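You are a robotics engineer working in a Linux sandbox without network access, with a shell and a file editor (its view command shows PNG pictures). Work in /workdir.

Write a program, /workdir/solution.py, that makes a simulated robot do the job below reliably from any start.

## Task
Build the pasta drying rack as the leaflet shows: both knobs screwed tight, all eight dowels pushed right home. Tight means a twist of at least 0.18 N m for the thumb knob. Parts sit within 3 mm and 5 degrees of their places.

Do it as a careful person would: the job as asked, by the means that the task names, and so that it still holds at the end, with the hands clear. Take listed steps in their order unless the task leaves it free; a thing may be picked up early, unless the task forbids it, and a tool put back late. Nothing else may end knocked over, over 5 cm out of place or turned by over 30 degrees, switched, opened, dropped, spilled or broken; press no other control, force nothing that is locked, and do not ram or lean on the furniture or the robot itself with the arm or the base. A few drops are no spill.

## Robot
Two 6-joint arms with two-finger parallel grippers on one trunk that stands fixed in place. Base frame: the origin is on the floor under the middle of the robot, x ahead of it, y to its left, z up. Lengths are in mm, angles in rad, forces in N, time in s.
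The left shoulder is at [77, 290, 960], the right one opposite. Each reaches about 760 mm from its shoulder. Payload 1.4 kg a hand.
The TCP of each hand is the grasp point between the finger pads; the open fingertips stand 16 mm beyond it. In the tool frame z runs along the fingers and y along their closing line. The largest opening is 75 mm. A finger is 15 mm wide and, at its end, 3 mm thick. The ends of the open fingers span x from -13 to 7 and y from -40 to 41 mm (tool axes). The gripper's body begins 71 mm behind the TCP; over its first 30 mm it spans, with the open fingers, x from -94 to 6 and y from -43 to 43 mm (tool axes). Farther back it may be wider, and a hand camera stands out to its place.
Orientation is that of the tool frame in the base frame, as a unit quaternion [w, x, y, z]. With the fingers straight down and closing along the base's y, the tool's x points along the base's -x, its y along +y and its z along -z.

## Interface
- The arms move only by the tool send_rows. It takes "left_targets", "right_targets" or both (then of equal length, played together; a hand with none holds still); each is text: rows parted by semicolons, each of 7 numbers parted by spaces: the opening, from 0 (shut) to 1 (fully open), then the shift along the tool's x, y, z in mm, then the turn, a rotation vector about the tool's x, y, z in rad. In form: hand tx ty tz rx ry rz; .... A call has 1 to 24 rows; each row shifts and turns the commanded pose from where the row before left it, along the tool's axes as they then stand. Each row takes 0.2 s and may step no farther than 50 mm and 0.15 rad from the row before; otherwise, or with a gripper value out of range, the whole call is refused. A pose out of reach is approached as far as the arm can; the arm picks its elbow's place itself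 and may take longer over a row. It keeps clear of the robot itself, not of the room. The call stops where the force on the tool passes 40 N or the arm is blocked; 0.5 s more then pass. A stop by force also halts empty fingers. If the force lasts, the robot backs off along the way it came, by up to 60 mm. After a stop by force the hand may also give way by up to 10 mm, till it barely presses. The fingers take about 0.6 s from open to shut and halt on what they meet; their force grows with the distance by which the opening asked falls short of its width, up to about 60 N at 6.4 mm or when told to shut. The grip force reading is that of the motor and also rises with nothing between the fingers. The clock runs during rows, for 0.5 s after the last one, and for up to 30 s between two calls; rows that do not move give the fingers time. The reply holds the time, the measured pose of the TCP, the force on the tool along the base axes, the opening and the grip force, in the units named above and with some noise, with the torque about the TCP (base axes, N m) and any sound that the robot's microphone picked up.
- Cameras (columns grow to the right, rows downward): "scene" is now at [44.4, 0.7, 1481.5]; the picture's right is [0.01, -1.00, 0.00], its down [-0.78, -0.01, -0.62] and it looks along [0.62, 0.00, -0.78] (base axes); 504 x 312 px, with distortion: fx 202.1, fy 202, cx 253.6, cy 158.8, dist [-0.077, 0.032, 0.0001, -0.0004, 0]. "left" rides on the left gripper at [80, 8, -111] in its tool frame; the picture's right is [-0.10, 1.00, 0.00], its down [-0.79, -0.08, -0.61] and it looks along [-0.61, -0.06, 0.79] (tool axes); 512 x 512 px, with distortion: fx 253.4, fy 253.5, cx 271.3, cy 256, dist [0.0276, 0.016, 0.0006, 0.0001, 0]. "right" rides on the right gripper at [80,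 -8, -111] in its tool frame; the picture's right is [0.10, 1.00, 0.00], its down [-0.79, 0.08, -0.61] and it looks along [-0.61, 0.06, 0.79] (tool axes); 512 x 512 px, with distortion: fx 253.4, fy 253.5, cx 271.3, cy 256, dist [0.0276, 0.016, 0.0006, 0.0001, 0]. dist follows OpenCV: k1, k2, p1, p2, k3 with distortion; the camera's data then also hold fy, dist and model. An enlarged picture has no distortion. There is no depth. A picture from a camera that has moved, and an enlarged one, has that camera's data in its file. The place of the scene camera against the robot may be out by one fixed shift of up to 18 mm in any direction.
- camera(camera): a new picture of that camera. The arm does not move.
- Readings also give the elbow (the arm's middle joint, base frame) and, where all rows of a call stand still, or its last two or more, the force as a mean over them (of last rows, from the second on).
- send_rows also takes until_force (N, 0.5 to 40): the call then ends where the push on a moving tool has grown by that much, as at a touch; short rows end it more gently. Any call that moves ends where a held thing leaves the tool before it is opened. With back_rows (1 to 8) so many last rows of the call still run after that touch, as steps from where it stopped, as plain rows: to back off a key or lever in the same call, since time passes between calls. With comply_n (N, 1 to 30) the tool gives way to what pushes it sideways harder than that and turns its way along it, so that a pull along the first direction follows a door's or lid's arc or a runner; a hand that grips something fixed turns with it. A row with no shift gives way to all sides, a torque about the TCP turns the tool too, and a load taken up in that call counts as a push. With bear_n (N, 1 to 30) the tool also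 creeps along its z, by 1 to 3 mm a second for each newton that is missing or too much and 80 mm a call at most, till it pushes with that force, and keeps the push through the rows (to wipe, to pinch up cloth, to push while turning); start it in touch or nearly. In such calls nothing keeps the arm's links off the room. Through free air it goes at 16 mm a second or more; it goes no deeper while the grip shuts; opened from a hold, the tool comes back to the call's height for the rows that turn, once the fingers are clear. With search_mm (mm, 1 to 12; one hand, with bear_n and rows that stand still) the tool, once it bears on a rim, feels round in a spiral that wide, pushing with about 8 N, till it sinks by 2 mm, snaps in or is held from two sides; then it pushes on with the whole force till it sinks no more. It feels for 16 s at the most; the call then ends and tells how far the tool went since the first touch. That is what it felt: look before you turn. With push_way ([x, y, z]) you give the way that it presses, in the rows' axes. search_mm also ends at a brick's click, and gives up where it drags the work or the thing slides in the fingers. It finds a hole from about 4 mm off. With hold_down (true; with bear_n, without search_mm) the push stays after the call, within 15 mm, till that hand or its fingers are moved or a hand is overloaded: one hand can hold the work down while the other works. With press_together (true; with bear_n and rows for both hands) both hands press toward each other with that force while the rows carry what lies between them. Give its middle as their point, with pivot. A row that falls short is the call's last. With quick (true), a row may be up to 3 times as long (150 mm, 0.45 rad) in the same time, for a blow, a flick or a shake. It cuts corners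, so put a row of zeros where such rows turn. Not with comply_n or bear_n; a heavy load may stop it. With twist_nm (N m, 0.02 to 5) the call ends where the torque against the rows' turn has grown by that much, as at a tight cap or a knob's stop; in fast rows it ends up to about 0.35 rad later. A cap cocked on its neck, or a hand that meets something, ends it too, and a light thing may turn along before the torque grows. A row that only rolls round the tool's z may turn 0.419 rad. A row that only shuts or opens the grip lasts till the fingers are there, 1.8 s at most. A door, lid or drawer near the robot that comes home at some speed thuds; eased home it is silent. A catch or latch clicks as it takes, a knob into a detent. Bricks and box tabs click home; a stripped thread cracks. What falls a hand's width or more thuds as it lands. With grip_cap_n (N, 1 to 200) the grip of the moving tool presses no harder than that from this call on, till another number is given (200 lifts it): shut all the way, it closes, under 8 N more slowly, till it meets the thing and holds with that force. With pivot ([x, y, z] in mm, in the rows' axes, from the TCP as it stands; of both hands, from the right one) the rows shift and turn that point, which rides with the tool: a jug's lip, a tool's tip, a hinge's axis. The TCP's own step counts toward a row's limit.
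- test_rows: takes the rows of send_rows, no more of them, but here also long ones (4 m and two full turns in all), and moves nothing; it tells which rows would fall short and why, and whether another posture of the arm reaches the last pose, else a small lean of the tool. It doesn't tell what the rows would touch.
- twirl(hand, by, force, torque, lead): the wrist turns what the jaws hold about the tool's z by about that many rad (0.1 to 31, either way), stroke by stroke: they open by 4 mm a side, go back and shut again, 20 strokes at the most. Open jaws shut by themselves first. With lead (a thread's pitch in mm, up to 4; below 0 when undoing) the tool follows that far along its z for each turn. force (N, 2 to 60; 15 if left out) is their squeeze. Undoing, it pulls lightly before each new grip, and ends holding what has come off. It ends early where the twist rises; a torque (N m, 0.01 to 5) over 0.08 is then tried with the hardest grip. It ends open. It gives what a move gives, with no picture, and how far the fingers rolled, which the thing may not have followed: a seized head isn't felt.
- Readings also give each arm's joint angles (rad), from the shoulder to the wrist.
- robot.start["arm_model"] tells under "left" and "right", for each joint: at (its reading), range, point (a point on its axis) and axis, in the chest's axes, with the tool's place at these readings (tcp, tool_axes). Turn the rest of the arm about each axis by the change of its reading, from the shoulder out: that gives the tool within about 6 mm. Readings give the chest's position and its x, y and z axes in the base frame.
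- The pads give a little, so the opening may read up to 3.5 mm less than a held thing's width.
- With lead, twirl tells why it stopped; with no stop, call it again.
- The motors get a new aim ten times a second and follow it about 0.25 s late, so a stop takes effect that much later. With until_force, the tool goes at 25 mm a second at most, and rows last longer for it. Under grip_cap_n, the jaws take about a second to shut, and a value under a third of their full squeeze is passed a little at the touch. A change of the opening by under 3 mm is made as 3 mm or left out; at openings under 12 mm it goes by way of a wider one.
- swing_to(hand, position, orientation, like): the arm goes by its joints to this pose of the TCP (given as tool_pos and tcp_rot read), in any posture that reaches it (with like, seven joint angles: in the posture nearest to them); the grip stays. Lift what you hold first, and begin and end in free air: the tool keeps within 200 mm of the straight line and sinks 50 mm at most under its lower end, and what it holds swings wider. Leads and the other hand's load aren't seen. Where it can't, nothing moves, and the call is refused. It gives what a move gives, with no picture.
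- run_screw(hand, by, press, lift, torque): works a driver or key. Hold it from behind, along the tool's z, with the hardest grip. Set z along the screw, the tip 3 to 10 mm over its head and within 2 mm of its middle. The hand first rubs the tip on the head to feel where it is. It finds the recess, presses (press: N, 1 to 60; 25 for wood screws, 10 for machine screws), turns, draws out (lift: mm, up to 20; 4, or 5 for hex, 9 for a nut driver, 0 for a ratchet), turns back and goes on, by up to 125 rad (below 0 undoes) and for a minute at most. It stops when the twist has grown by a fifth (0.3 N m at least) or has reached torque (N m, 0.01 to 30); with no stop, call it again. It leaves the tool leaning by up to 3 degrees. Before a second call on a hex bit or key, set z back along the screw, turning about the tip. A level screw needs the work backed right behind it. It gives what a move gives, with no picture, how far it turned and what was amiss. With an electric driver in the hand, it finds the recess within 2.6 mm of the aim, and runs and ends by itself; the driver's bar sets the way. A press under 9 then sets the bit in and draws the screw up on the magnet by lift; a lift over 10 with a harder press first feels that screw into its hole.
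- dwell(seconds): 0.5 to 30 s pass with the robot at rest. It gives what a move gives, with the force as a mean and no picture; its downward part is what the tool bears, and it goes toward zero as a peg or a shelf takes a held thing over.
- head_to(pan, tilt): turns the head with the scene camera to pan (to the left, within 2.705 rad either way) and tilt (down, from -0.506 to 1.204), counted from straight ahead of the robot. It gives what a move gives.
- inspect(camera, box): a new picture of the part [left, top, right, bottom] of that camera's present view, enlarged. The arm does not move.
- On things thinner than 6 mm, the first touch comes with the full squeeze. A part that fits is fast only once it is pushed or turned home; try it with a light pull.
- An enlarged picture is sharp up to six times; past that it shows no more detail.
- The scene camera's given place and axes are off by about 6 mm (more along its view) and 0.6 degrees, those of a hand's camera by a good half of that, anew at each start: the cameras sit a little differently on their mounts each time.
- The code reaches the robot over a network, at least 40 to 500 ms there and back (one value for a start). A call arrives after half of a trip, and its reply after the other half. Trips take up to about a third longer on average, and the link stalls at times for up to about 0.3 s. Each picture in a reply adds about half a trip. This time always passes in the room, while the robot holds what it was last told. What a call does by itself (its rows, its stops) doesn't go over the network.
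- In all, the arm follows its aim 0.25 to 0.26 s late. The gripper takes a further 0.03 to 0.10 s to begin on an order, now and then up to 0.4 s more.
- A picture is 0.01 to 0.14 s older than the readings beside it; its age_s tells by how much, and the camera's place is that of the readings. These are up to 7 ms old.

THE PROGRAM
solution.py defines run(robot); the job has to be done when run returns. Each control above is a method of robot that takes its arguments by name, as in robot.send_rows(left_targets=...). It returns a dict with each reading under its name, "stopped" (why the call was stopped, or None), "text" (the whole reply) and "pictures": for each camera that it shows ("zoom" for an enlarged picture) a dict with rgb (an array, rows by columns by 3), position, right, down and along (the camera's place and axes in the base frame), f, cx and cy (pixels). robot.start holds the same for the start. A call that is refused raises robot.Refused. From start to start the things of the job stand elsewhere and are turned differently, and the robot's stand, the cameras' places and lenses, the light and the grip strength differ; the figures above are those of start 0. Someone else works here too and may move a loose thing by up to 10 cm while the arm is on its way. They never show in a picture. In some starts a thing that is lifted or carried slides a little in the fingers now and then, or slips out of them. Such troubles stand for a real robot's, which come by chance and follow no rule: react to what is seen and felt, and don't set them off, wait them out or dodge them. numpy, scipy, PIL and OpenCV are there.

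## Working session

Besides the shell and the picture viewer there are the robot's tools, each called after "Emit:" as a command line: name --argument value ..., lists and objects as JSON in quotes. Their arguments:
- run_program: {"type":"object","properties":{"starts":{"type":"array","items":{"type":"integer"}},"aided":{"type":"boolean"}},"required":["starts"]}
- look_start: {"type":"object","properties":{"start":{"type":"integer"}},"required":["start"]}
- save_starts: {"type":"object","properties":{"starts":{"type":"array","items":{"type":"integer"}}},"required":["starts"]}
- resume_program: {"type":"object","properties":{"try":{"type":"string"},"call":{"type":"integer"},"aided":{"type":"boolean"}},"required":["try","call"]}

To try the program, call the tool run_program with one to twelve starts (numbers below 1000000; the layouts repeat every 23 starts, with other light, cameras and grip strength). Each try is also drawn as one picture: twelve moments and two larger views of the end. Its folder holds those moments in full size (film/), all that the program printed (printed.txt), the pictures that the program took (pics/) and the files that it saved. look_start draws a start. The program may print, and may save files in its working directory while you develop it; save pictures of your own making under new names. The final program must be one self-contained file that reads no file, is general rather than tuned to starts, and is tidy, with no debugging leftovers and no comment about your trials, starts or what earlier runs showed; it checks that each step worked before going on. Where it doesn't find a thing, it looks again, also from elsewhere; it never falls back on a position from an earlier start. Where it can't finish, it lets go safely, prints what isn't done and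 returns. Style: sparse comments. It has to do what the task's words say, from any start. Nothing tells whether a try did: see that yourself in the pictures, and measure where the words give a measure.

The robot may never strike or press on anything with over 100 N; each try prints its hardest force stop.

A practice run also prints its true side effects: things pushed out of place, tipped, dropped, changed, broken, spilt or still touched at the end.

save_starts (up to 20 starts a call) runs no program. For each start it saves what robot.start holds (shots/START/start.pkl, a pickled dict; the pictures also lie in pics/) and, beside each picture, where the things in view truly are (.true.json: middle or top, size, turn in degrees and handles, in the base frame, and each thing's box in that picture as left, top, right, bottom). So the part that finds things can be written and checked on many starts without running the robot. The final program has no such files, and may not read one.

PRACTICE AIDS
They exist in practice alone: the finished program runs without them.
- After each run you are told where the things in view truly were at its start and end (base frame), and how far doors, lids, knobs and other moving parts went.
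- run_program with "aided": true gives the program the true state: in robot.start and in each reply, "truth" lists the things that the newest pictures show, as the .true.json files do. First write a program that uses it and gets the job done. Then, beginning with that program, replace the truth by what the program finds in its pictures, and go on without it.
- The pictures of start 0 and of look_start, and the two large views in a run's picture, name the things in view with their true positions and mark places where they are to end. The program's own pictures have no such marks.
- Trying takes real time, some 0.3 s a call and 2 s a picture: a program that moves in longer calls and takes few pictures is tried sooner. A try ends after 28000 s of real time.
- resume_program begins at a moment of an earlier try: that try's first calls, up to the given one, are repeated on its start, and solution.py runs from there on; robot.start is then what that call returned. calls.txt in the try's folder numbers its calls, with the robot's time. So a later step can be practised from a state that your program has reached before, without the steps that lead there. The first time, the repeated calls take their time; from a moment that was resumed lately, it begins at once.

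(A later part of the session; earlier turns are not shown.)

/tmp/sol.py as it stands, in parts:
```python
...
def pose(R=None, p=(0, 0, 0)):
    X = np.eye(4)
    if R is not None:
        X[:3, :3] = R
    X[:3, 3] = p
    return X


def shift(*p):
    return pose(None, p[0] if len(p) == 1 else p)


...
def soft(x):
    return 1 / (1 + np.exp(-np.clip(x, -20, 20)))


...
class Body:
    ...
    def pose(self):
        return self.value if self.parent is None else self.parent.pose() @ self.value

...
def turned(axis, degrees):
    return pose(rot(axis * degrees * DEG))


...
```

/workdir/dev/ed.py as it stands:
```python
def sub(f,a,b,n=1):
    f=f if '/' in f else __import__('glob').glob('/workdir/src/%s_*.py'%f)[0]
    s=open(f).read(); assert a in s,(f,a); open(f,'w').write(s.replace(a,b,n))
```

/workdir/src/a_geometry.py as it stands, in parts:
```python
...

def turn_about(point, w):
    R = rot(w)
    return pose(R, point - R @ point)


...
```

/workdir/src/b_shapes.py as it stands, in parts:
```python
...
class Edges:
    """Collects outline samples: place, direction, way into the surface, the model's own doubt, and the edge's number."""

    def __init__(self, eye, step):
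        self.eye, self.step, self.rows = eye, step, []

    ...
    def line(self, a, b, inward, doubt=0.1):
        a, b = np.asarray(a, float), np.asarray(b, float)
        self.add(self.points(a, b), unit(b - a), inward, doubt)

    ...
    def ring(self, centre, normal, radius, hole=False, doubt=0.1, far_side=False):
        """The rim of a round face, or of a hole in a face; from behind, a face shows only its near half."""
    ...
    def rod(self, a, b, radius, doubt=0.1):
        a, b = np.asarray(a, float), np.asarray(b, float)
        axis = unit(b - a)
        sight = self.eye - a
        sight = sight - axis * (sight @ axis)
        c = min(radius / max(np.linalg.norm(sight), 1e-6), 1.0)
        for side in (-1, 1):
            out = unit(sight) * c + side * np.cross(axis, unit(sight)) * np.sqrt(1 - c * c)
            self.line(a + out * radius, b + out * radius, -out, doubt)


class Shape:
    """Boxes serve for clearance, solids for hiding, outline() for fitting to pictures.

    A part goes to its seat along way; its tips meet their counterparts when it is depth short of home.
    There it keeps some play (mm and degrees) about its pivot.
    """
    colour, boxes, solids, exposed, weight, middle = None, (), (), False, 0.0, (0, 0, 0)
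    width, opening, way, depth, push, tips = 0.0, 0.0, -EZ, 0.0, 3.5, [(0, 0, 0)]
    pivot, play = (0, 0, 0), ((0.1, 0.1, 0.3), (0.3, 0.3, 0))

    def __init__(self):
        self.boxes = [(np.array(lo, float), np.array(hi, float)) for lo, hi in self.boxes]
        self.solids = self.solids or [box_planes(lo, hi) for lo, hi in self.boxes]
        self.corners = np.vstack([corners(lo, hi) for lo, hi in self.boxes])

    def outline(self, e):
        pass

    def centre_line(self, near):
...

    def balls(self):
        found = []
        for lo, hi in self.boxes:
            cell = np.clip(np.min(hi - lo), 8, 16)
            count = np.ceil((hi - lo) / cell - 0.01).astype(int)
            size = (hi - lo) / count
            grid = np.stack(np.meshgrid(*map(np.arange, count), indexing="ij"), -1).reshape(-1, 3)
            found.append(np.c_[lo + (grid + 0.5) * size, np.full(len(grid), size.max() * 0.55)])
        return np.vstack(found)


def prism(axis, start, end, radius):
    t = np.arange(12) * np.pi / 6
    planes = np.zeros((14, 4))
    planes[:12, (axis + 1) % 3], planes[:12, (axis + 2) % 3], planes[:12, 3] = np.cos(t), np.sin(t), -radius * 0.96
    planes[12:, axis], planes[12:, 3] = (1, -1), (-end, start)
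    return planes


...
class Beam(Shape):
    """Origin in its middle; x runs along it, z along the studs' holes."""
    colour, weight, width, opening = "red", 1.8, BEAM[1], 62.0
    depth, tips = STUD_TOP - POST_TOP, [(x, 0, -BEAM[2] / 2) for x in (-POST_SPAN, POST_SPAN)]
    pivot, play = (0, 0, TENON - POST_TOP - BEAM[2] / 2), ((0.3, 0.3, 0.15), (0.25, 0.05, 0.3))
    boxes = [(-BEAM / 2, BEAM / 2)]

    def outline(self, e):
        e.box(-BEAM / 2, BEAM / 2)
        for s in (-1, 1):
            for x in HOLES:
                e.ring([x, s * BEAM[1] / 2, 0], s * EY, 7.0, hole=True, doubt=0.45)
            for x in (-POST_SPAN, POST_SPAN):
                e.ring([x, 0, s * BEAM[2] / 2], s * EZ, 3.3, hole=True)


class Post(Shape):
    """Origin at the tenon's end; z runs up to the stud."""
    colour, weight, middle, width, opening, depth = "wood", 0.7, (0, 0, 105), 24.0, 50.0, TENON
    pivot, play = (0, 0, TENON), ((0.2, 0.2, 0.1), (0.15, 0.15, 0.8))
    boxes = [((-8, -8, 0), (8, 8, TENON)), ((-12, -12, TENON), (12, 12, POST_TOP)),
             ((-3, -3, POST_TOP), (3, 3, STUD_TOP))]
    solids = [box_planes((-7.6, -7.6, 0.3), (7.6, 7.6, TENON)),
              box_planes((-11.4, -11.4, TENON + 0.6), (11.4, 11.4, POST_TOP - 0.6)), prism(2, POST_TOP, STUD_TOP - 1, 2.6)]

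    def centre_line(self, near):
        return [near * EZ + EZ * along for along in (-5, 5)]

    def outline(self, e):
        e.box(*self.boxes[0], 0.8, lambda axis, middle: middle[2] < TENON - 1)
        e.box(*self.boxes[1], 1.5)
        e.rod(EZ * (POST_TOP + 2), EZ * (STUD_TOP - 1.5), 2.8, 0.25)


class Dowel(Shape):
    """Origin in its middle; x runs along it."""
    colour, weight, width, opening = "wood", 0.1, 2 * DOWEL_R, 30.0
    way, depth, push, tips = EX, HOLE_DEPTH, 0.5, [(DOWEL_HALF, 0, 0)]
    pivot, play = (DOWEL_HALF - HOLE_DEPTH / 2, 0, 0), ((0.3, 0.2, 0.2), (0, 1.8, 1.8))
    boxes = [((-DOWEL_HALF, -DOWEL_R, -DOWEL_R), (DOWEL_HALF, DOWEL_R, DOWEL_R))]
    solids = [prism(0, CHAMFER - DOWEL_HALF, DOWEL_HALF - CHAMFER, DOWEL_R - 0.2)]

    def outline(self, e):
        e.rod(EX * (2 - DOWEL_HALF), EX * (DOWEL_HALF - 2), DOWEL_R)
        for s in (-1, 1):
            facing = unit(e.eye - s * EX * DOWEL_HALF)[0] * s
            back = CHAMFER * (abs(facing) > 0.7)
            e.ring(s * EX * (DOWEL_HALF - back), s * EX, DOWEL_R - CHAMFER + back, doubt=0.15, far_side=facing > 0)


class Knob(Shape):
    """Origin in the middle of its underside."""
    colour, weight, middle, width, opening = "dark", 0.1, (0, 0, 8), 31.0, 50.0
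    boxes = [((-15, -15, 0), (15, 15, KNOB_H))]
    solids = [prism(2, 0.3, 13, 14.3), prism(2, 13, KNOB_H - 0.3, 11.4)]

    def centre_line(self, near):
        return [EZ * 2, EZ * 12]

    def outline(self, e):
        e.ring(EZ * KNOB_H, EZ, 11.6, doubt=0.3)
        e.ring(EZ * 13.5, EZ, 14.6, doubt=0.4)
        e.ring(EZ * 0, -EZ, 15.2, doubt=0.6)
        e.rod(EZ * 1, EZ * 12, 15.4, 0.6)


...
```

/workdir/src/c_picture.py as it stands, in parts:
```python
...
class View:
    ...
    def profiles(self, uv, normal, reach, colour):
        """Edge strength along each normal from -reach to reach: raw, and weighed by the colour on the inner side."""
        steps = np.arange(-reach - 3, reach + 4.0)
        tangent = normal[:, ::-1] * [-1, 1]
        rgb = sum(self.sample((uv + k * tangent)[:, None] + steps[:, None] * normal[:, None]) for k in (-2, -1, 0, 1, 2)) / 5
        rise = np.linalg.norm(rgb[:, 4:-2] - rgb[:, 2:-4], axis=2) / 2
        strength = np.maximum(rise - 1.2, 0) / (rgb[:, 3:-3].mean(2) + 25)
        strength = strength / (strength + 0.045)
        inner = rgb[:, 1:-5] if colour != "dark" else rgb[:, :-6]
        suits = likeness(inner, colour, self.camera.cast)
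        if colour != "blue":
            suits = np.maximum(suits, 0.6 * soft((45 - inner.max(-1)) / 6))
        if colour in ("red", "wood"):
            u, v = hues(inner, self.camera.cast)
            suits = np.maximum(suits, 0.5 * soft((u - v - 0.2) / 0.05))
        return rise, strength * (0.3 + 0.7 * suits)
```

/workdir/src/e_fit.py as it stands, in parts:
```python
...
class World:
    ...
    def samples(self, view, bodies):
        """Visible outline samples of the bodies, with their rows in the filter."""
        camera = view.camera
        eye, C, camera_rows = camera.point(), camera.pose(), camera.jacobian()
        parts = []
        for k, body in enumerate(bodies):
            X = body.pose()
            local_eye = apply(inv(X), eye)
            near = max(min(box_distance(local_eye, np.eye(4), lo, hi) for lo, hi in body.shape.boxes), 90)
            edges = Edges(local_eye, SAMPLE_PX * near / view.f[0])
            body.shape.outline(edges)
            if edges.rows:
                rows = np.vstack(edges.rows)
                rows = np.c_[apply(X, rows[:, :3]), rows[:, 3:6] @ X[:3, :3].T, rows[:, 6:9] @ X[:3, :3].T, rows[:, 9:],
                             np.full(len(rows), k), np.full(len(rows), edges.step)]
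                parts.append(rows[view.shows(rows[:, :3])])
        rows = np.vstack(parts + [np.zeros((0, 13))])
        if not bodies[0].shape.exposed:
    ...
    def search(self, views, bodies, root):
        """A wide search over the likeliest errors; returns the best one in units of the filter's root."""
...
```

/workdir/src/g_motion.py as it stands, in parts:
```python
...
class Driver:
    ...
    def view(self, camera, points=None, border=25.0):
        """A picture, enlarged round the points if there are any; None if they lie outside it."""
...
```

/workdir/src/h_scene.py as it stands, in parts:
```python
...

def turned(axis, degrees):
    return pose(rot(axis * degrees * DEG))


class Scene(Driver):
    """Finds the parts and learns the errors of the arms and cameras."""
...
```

View /workdir/pics/m.png

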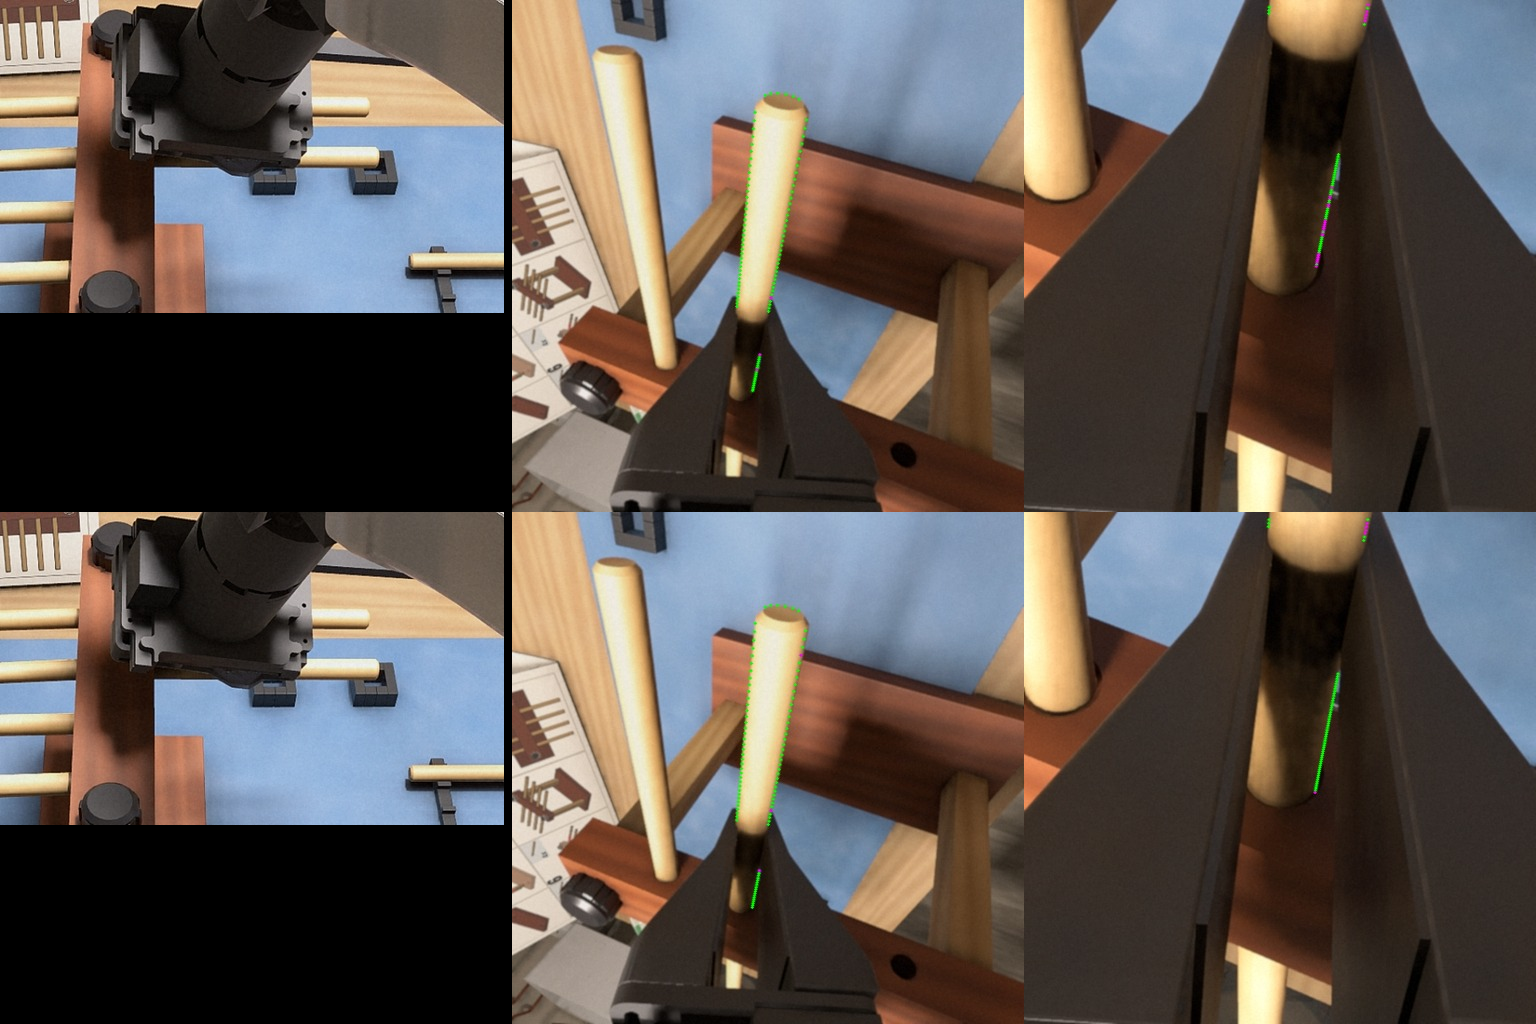

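```bash
cd /workdir; cp -r src bak/src_047; cat > /tmp/e.py <<'E'
from ed import sub
# geometry
sub('h','''def turned(axis, degrees):
    return pose(rot(axis * degrees * DEG))


''','')
sub('a','''def turn_about(point, w):''','''def turned(axis, degrees):
    return pose(rot(axis * degrees * DEG))


def turn_about(point, w):''')
# shapes
sub('b','''    def __init__(self, eye, step):
        self.eye, self.step, self.rows = eye, step, []''','''    def __init__(self, eye, step, shade):
        self.eye, self.step, self.shade, self.rows = eye, step, shade, []''')
sub('b','''            self.line(a + out * radius, b + out * radius, -out, doubt)''','''            fades = 0.8 * (out @ self.shade > 0.3)
            self.line(a + out * (radius - fades), b + out * (radius - fades), -out, max(doubt, fades))''')
sub('b','''    There it keeps some play (mm and degrees) about its pivot.
    """''','''    There it keeps some play (mm and degrees) about its pivot.
    Its handles are (cost, pose) of places where fingers can close along y; rest is how it lies well on a level top.
    """''')
sub('b','''    pivot, play = (0, 0, 0), ((0.1, 0.1, 0.3), (0.3, 0.3, 0))
''','''    pivot, play = (0, 0, 0), ((0.1, 0.1, 0.3), (0.3, 0.3, 0))
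    symmetries, handles, rest = [np.eye(4)], (), np.eye(4)
''')
sub('b','''    def balls(self):
        found = []''','''    def across(self, way):
        """Its width for fingers that close along this way."""
        return self.width

    def balls(self):
        found = []''')
sub('b','''    boxes = [(-BEAM / 2, BEAM / 2)]

''','''    boxes, rest = [(-BEAM / 2, BEAM / 2)], shift(0, 0, BEAM[2] / 2)
    symmetries = [turned(EZ, a) @ turned(EX, b) for a in (0, 180) for b in (0, 180)]
    handles = [(abs(abs(x) - 45) / 600, shift(x, 0, 0) @ turned(EX, a)) for x in (-70, -45, 0, 45, 70) for a in (0, 90)]

    def across(self, way):
        return BEAM[np.abs(way).argmax()]

''')
sub('b','''prism(2, POST_TOP, STUD_TOP - 1, 2.6)]
''','''prism(2, POST_TOP, STUD_TOP - 1, 2.6)]
    symmetries, rest = [turned(EZ, a) for a in range(0, 360, 90)], shift(-103, 0, 12) @ turned(EY, 90)
    handles = [(cost, shift(0, 0, z)) for cost, z in ((0.04, 45), (0, 75), (0.08, 110), (0.1, 142), (0.12, 170))]
''')
sub('b','''DOWEL_R - 0.2)]
''','''DOWEL_R - 0.2)]
    symmetries, rest = [turned(EZ, a) @ turned(EX, b) for a in (0, 180) for b in range(-180, 180, 10)], shift(0, 0, DOWEL_R)
    handles = [(0.03 * (x == 0), shift(x, 0, 0)) for x in (-45, 0, 45)]
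''')
sub('b','''prism(2, 13, KNOB_H - 0.3, 11.4)]
''','''prism(2, 13, KNOB_H - 0.3, 11.4)]
    symmetries, handles = [turned(EZ, a) for a in range(-180, 180, 10)], [(0, shift(0, 0, 7))]
''')
sub('b','''        e.rod(EZ * 1, EZ * 12, 15.4, 0.6)''','''        e.ring(EZ * 0, -EZ, 3.0, hole=True, doubt=0.3)
        e.rod(EZ * 1, EZ * 12, 15.4, 0.6)''')
sub('e','''edges = Edges(local_eye, SAMPLE_PX * near / view.f[0])''','''lies = body.parent is self.bodies[0]
            edges = Edges(local_eye, SAMPLE_PX * near / view.f[0], -X[2, :3] * lies)''')
sub('c','''            suits = np.maximum(suits, 0.5 * soft((u - v - 0.2) / 0.05))
''','''            suits = np.maximum(suits, 0.5 * soft((u - v - 0.2) / 0.05))
        if colour == "wood":
            suits = np.maximum(suits, 0.7 * soft((inner[..., :2].min(-1) - 215) / 6))
''')
E
cd dev; python3 - < /tmp/e.py; grep -n "Edges(" *.py ../src/*.py | head; ls /workdir/runs | grep -E "start(3|9|10)$"; ls /workdir/dev
```

```text
../src/e_fit.py:60:            edges = Edges(local_eye, SAMPLE_PX * near / view.f[0], -X[2, :3] * lies)
046_start10
__pycache__
build.py
cal0.py
cal1.py
cal2.py
cal3.py
cal_006_start1.pkl
dbg.py
driver.txt
ed.py
exp.py
fingers.py
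fr1.py
fr2.py
kin.py
lat.py
lat2.py
mock.py
mont.py
plot.py
reach.py
rect.py
show.py
vis0.py
```

```bash
cd /workdir/runs; grep -H "TROUBLE" 04[3-7]*/log.txt | cut -c1-150 | sort | uniq -c; grep -H HEARD 04[4-6]*/log.txt | cut -c1-200 | head; sed -n 1,12p 046_start21/printed.txt; ls 046_start21
```

```text
      5 044_start1/log.txt:TROUBLE the beam is not where it should be
      1 044_start1/log.txt:TROUBLE the dowel would not go home
      1 044_start12/log.txt:TROUBLE the beam slipped out of the fingers
      3 044_start12/log.txt:TROUBLE the dowel is not where it was
      1 044_start2/log.txt:TROUBLE the dowel is not where it was
      2 044_start2/log.txt:TROUBLE the dowel would not go home
      2 044_start4/log.txt:TROUBLE the beam is not where it should be
      1 044_start4/log.txt:TROUBLE the dowel has left its place
      1 044_start4/log.txt:TROUBLE the dowel would not go home
      2 044_start4/log.txt:TROUBLE the left arm did not arrive: None
      1 044_start5/log.txt:TROUBLE the post is not where it was
      3 044_start7/log.txt:TROUBLE the beam is not where it should be
      2 044_start7/log.txt:TROUBLE the dowel has left its place
      1 044_start7/log.txt:TROUBLE the dowel would not go in
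      1 045_start15/log.txt:TROUBLE the post is not where it was
      1 045_start4/log.txt:TROUBLE the dowel would not go home
      1 045_start4/log.txt:TROUBLE the post is not where it should be
      6 046_start0/log.txt:TROUBLE no dowel lies where a hand can bring it to its place
      1 046_start0/log.txt:TROUBLE the dowel would not go home
      1 046_start14/log.txt:TROUBLE the post is not where it was
      3 046_start16/log.txt:TROUBLE the post is not where it was
      1 046_start17/log.txt:TROUBLE the rack is not where it should be
      1 046_start19/log.txt:TROUBLE the post is not where it was
      1 046_start20/log.txt:TROUBLE the dowel would not go home
      6 046_start21/log.txt:TROUBLE no post lies where a hand can bring it to its place
      1 046_start21/log.txt:TROUBLE the post slipped out of the fingers
044_start4/log.txt:  [878] HEARD ['heard: thud']
044_start4/log.txt:  [879] HEARD ['heard: thud']
044_start7/log.txt:  [638] HEARD ['heard: thud']
  [50] STOPPED stopped in row 4 (right hand): the held thing left the tool; the commanded pose is now the measured one
TROUBLE the post slipped out of the fingers
TROUBLE no post lies where a hand can bring it to its place
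TROUBLE no post lies where a hand can bring it to its place
TROUBLE no post lies where a hand can bring it to its place
TROUBLE no post lies where a hand can bring it to its place
TROUBLE no post lies where a hand can bring it to its place
TROUBLE no post lies where a hand can bring it to its place
Traceback (most recent call last):

calls.txt
ck128.pkl
ck131.pkl
ck136.pkl
ck139.pkl
ck142.pkl
ck145.pkl
ck148.pkl
ck41.pkl
ck50.pkl
ck56.pkl
film
film.png
log.txt
ov
pics
printed.txt
solution.py
```

```bash
cd /workdir/runs; python3 - <<'E'
import re,glob,numpy as np
for f in sorted(glob.glob('04[4-6]*/log.txt')):
    step=None; prev=None; out=[]
    for l in open(f):
        if l.startswith('STEP'): step=l.split()[1]; prev=None
        m=re.search(r'in hand \[(.*?)\] \[(.*?)\]',l)
        if m:
            v=np.array((m[1]+' '+m[2]).split(),float)
            if prev is not None:
                d=v-prev
                if step!='set_knob' and (np.abs(d[:3]).max()>3 or np.abs(d[3:]).max()>2.5) or step=='set_knob' and np.abs(d[:3]).max()>2: out.append((step[4:],d.round(1).tolist()))
            prev=v
    print(f,out)
E
grep -H "in hand" 04[4-6]*/log.txt | awk -F'in hand' '{print $2}' | awk '{print}' | head -0; for f in 04[4-6]*/log.txt; do echo $f $(awk '/^STEP/{s=$2;n=0} /in hand/{if(n++==0 && s!="confirm"){sub(/.*in hand/,""); sub(/\] \[.*/,"]"); gsub(/ +/," "); printf "%s%s ", substr(s,5,1),$0}}' $f); done | cut -c1-330
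```

```text
044_start1/log.txt [('dowel', [0.5, 0.0, 3.0, -0.4, -2.4, 0.0])]
044_start12/log.txt []
044_start2/log.txt [('dowel', [-1.3, 0.1, -3.6, 0.0, -0.4, 0.0])]
044_start4/log.txt [('dowel', [1.1, 0.0, 3.5, 0.0, 1.4, -0.1])]
044_start5/log.txt [('dowel', [-1.4, 0.2, 0.4, -0.4, 3.1, 0.2])]
044_start7/log.txt [('dowel', [1.9, 0.1, -1.7, 0.9, 3.0, -0.1]), ('dowel', [-1.3, 0.0, 0.0, 0.9, -3.8, -0.2]), ('dowel', [0.2, 0.1, -0.6, -0.6, -3.7, 0.1]), ('dowel', [-1.3, 0.0, 0.7, -0.1, -2.8, 0.0])]
045_start1/log.txt []
045_start11/log.txt []
045_start13/log.txt []
045_start15/log.txt []
045_start4/log.txt []
045_start6/log.txt []
045_start7/log.txt []
045_start8/log.txt []
046_start0/log.txt [('knob', [1.6, 0.1, -2.5, 0.1, 1.4, 0.3])]
046_start10/log.txt [('post', [-4.9, 0.0, 6.7, 0.1, -3.3, 0.0])]
046_start14/log.txt []
046_start16/log.txt [('post', [-9.3, 0.9, 13.6, 0.2, -6.0, 0.4])]
046_start17/log.txt []
046_start18/log.txt []
046_start19/log.txt []
046_start20/log.txt []
046_start21/log.txt []
046_start22/log.txt []
044_start1/log.txt p [114.7 -0.9 84.8] p [125.6 -0.6 65.7] b [ 0.2 -0. 7.6] k [ 9.5 -0. 16.5] k [ 8.1 0. 19. ] d [ 2.8 -0.1 5.6] d [ 3.7 -0. 6. ] d [ 3. -0.1 6.1] d [ 3.2 -0. 6.3] d [3. 0.1 7. ] d [4.1 0. 5.3] d [ 2.3 -0.1 6.5] d [ 2.4 -0.1 6.2] d [ 2.3 -0.1 6.3] d [ 2.4 -0.1 6.1] d [ 2.4 -0.1 6. ]
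044_start12/log.txt p [115.6 -0.3 85.1] p [116.4 -0.7 83.1] b [ 0.3 -0.1 8.8] k [ 7.7 0. 18.8] k [ 7.4 -0. 17.5] d [3.6 0. 5.3] d [3.9 0. 5.6] d [3.8 0.1 6.1] d [ 4.3 -0. 6. ] d [ 2.6 -0.1 6.8] d [ 5. -0. 4.6] d [ 3.8 -0.1 6.5] d [-3.6 -0. 6.2]
044_start2/log.txt p [114. -0.5 83.6] p [125.1 -0.2 67.2] b [-0.2 -0. 7.6] k [ 9.2 0.1 16.7] k [ 8.5 -0. 18.9] d [ 4.3 -0. 6.2] d [4.4 0. 6.3] d [4.1 0. 6.1] d [4. 0. 5.9] d [ 3.4 -0.1 4.8] d [3.7 0. 5.8] d [ 5.1 -0.1 7.6] d [ 1.1 -0.2 3.1] d [ 0.5 -0.2 3.2]
044_start4/log.txt p [115.1 -1.1 84.5] p [114.8 0.7 83.9] b [ 1.6 -0. 8.4] k [ 9.2 -0.1 17.9] k [ 8.6 -0.1 19.5] d [2.6 0.1 5.5] d [4.1 0.2 6.7] d [4.6 0. 2.2] d [ 4. -0.1 6.6]
044_start5/log.txt p [116.2 -0.4 83.8] p [117.3 -0.5 82.2] b [ 31.8 0.1 -13.3] k [ 9.1 0. 17.2] k [ 8.1 -0. 18.1] d [ 3.6 -0. 5.8] d [3. 0. 6.9] d [ 3.9 -0. 5.5] d [ 3.6 -0. 5.6] d [ 3.7 -0.1 5.8] d [ 3.2 -0.2 2.8] d [ 3.5 -0. 5.5] d [3.6 0. 5. ]
044_start7/log.txt p [117.7 -1.4 82.8] p [116.5 -0.2 82. ] b [-0.2 -0. 7.2] k [ 9. -0. 17.5] k [ 8.4 0. 18.2] d [ 6.7 -0.1 13.8] d [5. 0.1 6.8] d [3.6 0.1 5.5] d [3.7 0.3 5.2] d [3.9 0.3 6. ] d [4. 0.3 5.8]
045_start1/log.txt p [116. -0.7 85. ] p [125.2 -0.9 66.8] b [ 0.8 -0.1 7.4] k [ 9. -0. 17.8] k [ 8.5 0. 19.1] d [ 2.9 -0.1 7.1] d [ 3.4 -0. 6.3] d [ 5.8 -0. 5.8] d [ 2.8 -0.1 6.7] d [ 2.9 -0. 7. ] d [1.7 0. 9.4] d [ 1.9 -0.1 9.4] d [ 2.7 -0. 9.3]
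045_start11/log.txt p [115.6 -0.5 83.4] p [114.6 -1. 84.4] b [ 2.1 -0.9 7.5] k [ 7.6 -0. 18.3] k [ 7.9 0.1 18.6] d [2.8 0. 6.2] d [2.8 0. 5.5] d [3.2 0. 5.4] d [ 2. -0. 6.] d [2.5 0. 6.3] d [ 2.9 -0. 7.8] d [ 4.2 -0. 6.9] d [ 4.7 -0. 5.8]
045_start13/log.txt p [115.4 1.1 83.3] p [115. -1.2 83.3] b [-1.1 -0.1 7.1] k [ 9.6 0. 17.7] k [ 7.5 -0. 17.2] d [ 4.2 -0. 5.9] d [ 4.5 -0. 5.1] d [ 3.2 -0. 3.8] d [ 1.7 -0. 6.4] d [ 3.5 -0.1 7.3] d [ 2.6 -0.3 3.7] d [ 2.8 -0.1 6.2] d [ 2.9 -0.1 6.7]
045_start15/log.txt p [116.1 -0.9 83.6] p [114.8 -0.9 84.4] b [ 2.9 -0.1 8.1] k [ 7.1 -0. 18.1] k [ 6.9 -0. 18. ] d [3. 0.1 5.6] d [2.9 0. 5.6] d [3.5 0. 5. ] d [5.2 0. 5.5] d [ 2.3 -0. 5.8] d [4.2 0. 7.7] d [3.1 0. 7. ] d [ 5.3 -0. 5.2]
045_start4/log.txt p [116.2 -0.7 84.2] p [116.3 -0.1 84.4] b [11.3 -0.8 -4.6] k [10.6 -0.1 17. ] k [10.8 -0.1 16.7] k [ 8.9 -0. 18.8] d [4.2 0.5 4.7] d [4. 0.5 3.7] d [4.5 0.6 3.7] d [3.1 0.5 5. ] d [1.8 0.2 5.7] d [ 3.6 -0.1 6. ] d [ 2.6 -0.1 6. ] d [ 2.4 -0. 6.1] d [ 3.9 -0.1 6.8]
045_start6/log.txt p [115.7 -0.7 83.9] p [126.6 -0.1 66.3] b [ 0.8 -0.1 7.1] k [10.4 -0.1 17. ] k [ 8.5 0. 17. ] d [ 2.7 -0.1 6. ] d [3.5 0. 4.8] d [ 3.4 -0. 5.4] d [ 3.1 -0. 5.5] d [3.2 0. 5.6] d [3.1 0. 7. ] d [ 3.4 -0.1 5.7] d [ 3.2 -0. 5.9]
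045_start7/log.txt p [116. 0.2 83.2] p [115.3 -0.4 82.8] b [ 2.1 -0.3 11.7] k [ 8.4 -0. 19.2] k [ 8. 0. 17.4] d [5.1 0.1 6.8] d [4.3 0.2 5.6] d [4.4 0.1 6.8] d [3.5 0.1 5.5] d [ 3.5 -0.1 5.3] d [ 3.6 -0.1 6.2] d [ 2.8 -0.1 6.7] d [ 2.7 -0.1 6.4]
045_start8/log.txt p [116.8 -0.8 83.8] p [124.3 -0.2 67.2] b [-0.3 -0.1 8. ] k [10.6 -0.1 17.5] k [ 8.7 0. 17.6] d [ 4.9 -0.1 5.8] d [ 4.8 -0.1 6.2] d [ 3.9 -0.1 4.7] d [ 4.6 -0. 6. ] d [ 2.8 -0. 5.4] d [ 2. -0. 6.2] d [ 2.9 -0. 6. ] d [3.4 0. 3.9]
046_start0/log.txt p [115.4 -1.4 84. ] p [125.1 0.6 67.7] b [ 1.5 -0.1 8.2] k [11. -0.1 15.5] k [ 8.2 -0. 18.1] d [ 4.3 -0.1 6.4] d [ 4.7 -0.1 5.4] d [ 1.9 -0. 6.5] d [ 3.4 -0. 4.5] d [ 3.1 -0. 6. ] d [ 2.3 -0. 5.4] d [ 7.5 -0. 7.8]
046_start10/log.txt p [114.5 -0.5 84.3] p [114.2 0.7 84.3] b [ 1.7 -0.1 8.4] k [ 8.4 -0. 17. ] k [ 7.6 0.1 15.6] d [3.5 0. 6.6] d [ 3.6 -0. 5.7] d [ 4.4 -0. 5.5] d [ 3.5 -0. 5. ] d [ 2.9 -0. 6.1] d [ 3.7 -0.1 5.7] d [ 2.9 -0. 6.3] d [ 2.8 -0. 5.8]
046_start14/log.txt p [113.5 -1.1 84.1] p [116.4 -0.3 83.3] b [ 0.8 -0.1 8.1] k [ 9.1 -0.3 17.5] k [ 9.4 -0. 17.2] d [1.9 0. 5.3] d [3. 0. 5.1] d [1.5 0. 6.3] d [2.5 0. 5.8] d [2.9 0. 6.5] d [ 5.6 -0.1 3.8] d [ 3.8 -0. 3.8] d [ 3.1 -0. 6.8]
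046_start16/log.txt p [113.5 -1.1 84.3] p [115.2 -0.2 84.3] b [ 4.7 -0.1 8.5] k [ 7.6 -0. 17.3] k [ 7.4 0. 18.4] d [3.2 0.1 5.4] d [3. 0. 5.4] d [2.5 0. 5.8] d [2.9 0. 6.9] d [ 1.5 -0. 8.2] d [ 2.8 -0.1 6.4] d [ 1.6 -0.1 6.8] d [ 2.4 -0.1 6.7]
046_start17/log.txt p [115.1 -1.4 83.7] p [135.1 -0.1 46.9] b [ 0.5 -0. 6.8] k [ 9.6 0. 16.9] k [ 6.3 0. 16.5] d [ 3.8 -0. 6. ] d [3.7 0. 5.4] d [ 5.6 -0. 5.4] d [ 4.1 -0. 5.9] d [ 2.8 -0. 6.3] d [2. 0.1 8. ] d [ 3.2 -0. 6.9] d [ 2.3 -0. 5.8]
046_start18/log.txt p [115.7 0.2 84.7] p [116.6 -0.4 83.7] b [ 2.7 -0. 8.2] k [ 8.8 -0.3 15.4] k [ 9. -0. 18.5] d [3.7 0.2 3.8] d [3.2 0.1 5.8] d [3.1 0.1 5.6] d [2.9 0.1 6.2] d [4.6 0.1 7.4] d [ 3.2 -0. 8. ] d [3. 0. 6.] d [ 2.3 -0.1 5.9]
046_start19/log.txt p [114.7 -0.6 84.8] p [115.5 -0.5 83.3] b [ 1.4 -0.1 7.9] k [ 7.6 0. 17.1] k [ 8.3 -0. 17.5] d [4.5 0. 4.9] d [2.2 0. 6.8] d [3.8 0. 5.2] d [3.6 0. 6.9] d [ 2.9 -0. 6.3] d [ 4.5 -0. 5.6] d [ 2.3 -0. 6.8] d [ 0.8 -0.1 6.8]
046_start20/log.txt p [114.2 -1.2 83.9] p [115.6 -0.5 82.7] b [ 1. -0.1 8. ] k [ 8.1 0. 16.9] k [ 8.3 0. 17.9] d [3. 0. 5.7] d [2.9 0. 6.1] d [ 3.5 -0. 5.7] d [ 3.6 -0. 5.2] d [ 4. -0.1 5.7] d [ 4.1 -0.1 6.8] d [ 3.7 -0.1 7.5] d [ 3. -0.1 5.7]
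046_start21/log.txt p [115.1 0.1 84. ]
046_start22/log.txt p [114.7 -1.7 83.3] p [116.6 -1.4 82.9] b [ 2.1 -0.1 7. ] k [ 7.8 0.1 18.2] k [ 7.7 0. 17.6] d [ 4.6 -0.1 5.6] d [ 3. -0. 5.5] d [3.4 0. 5.8] d [ 4.2 -0. 5.4] d [ 2.8 -0. 6.8] d [ 5.1 -0.1 4.2] d [ 3.2 -0. 5.8] d [ 5.1 -0.1 5.6]
```

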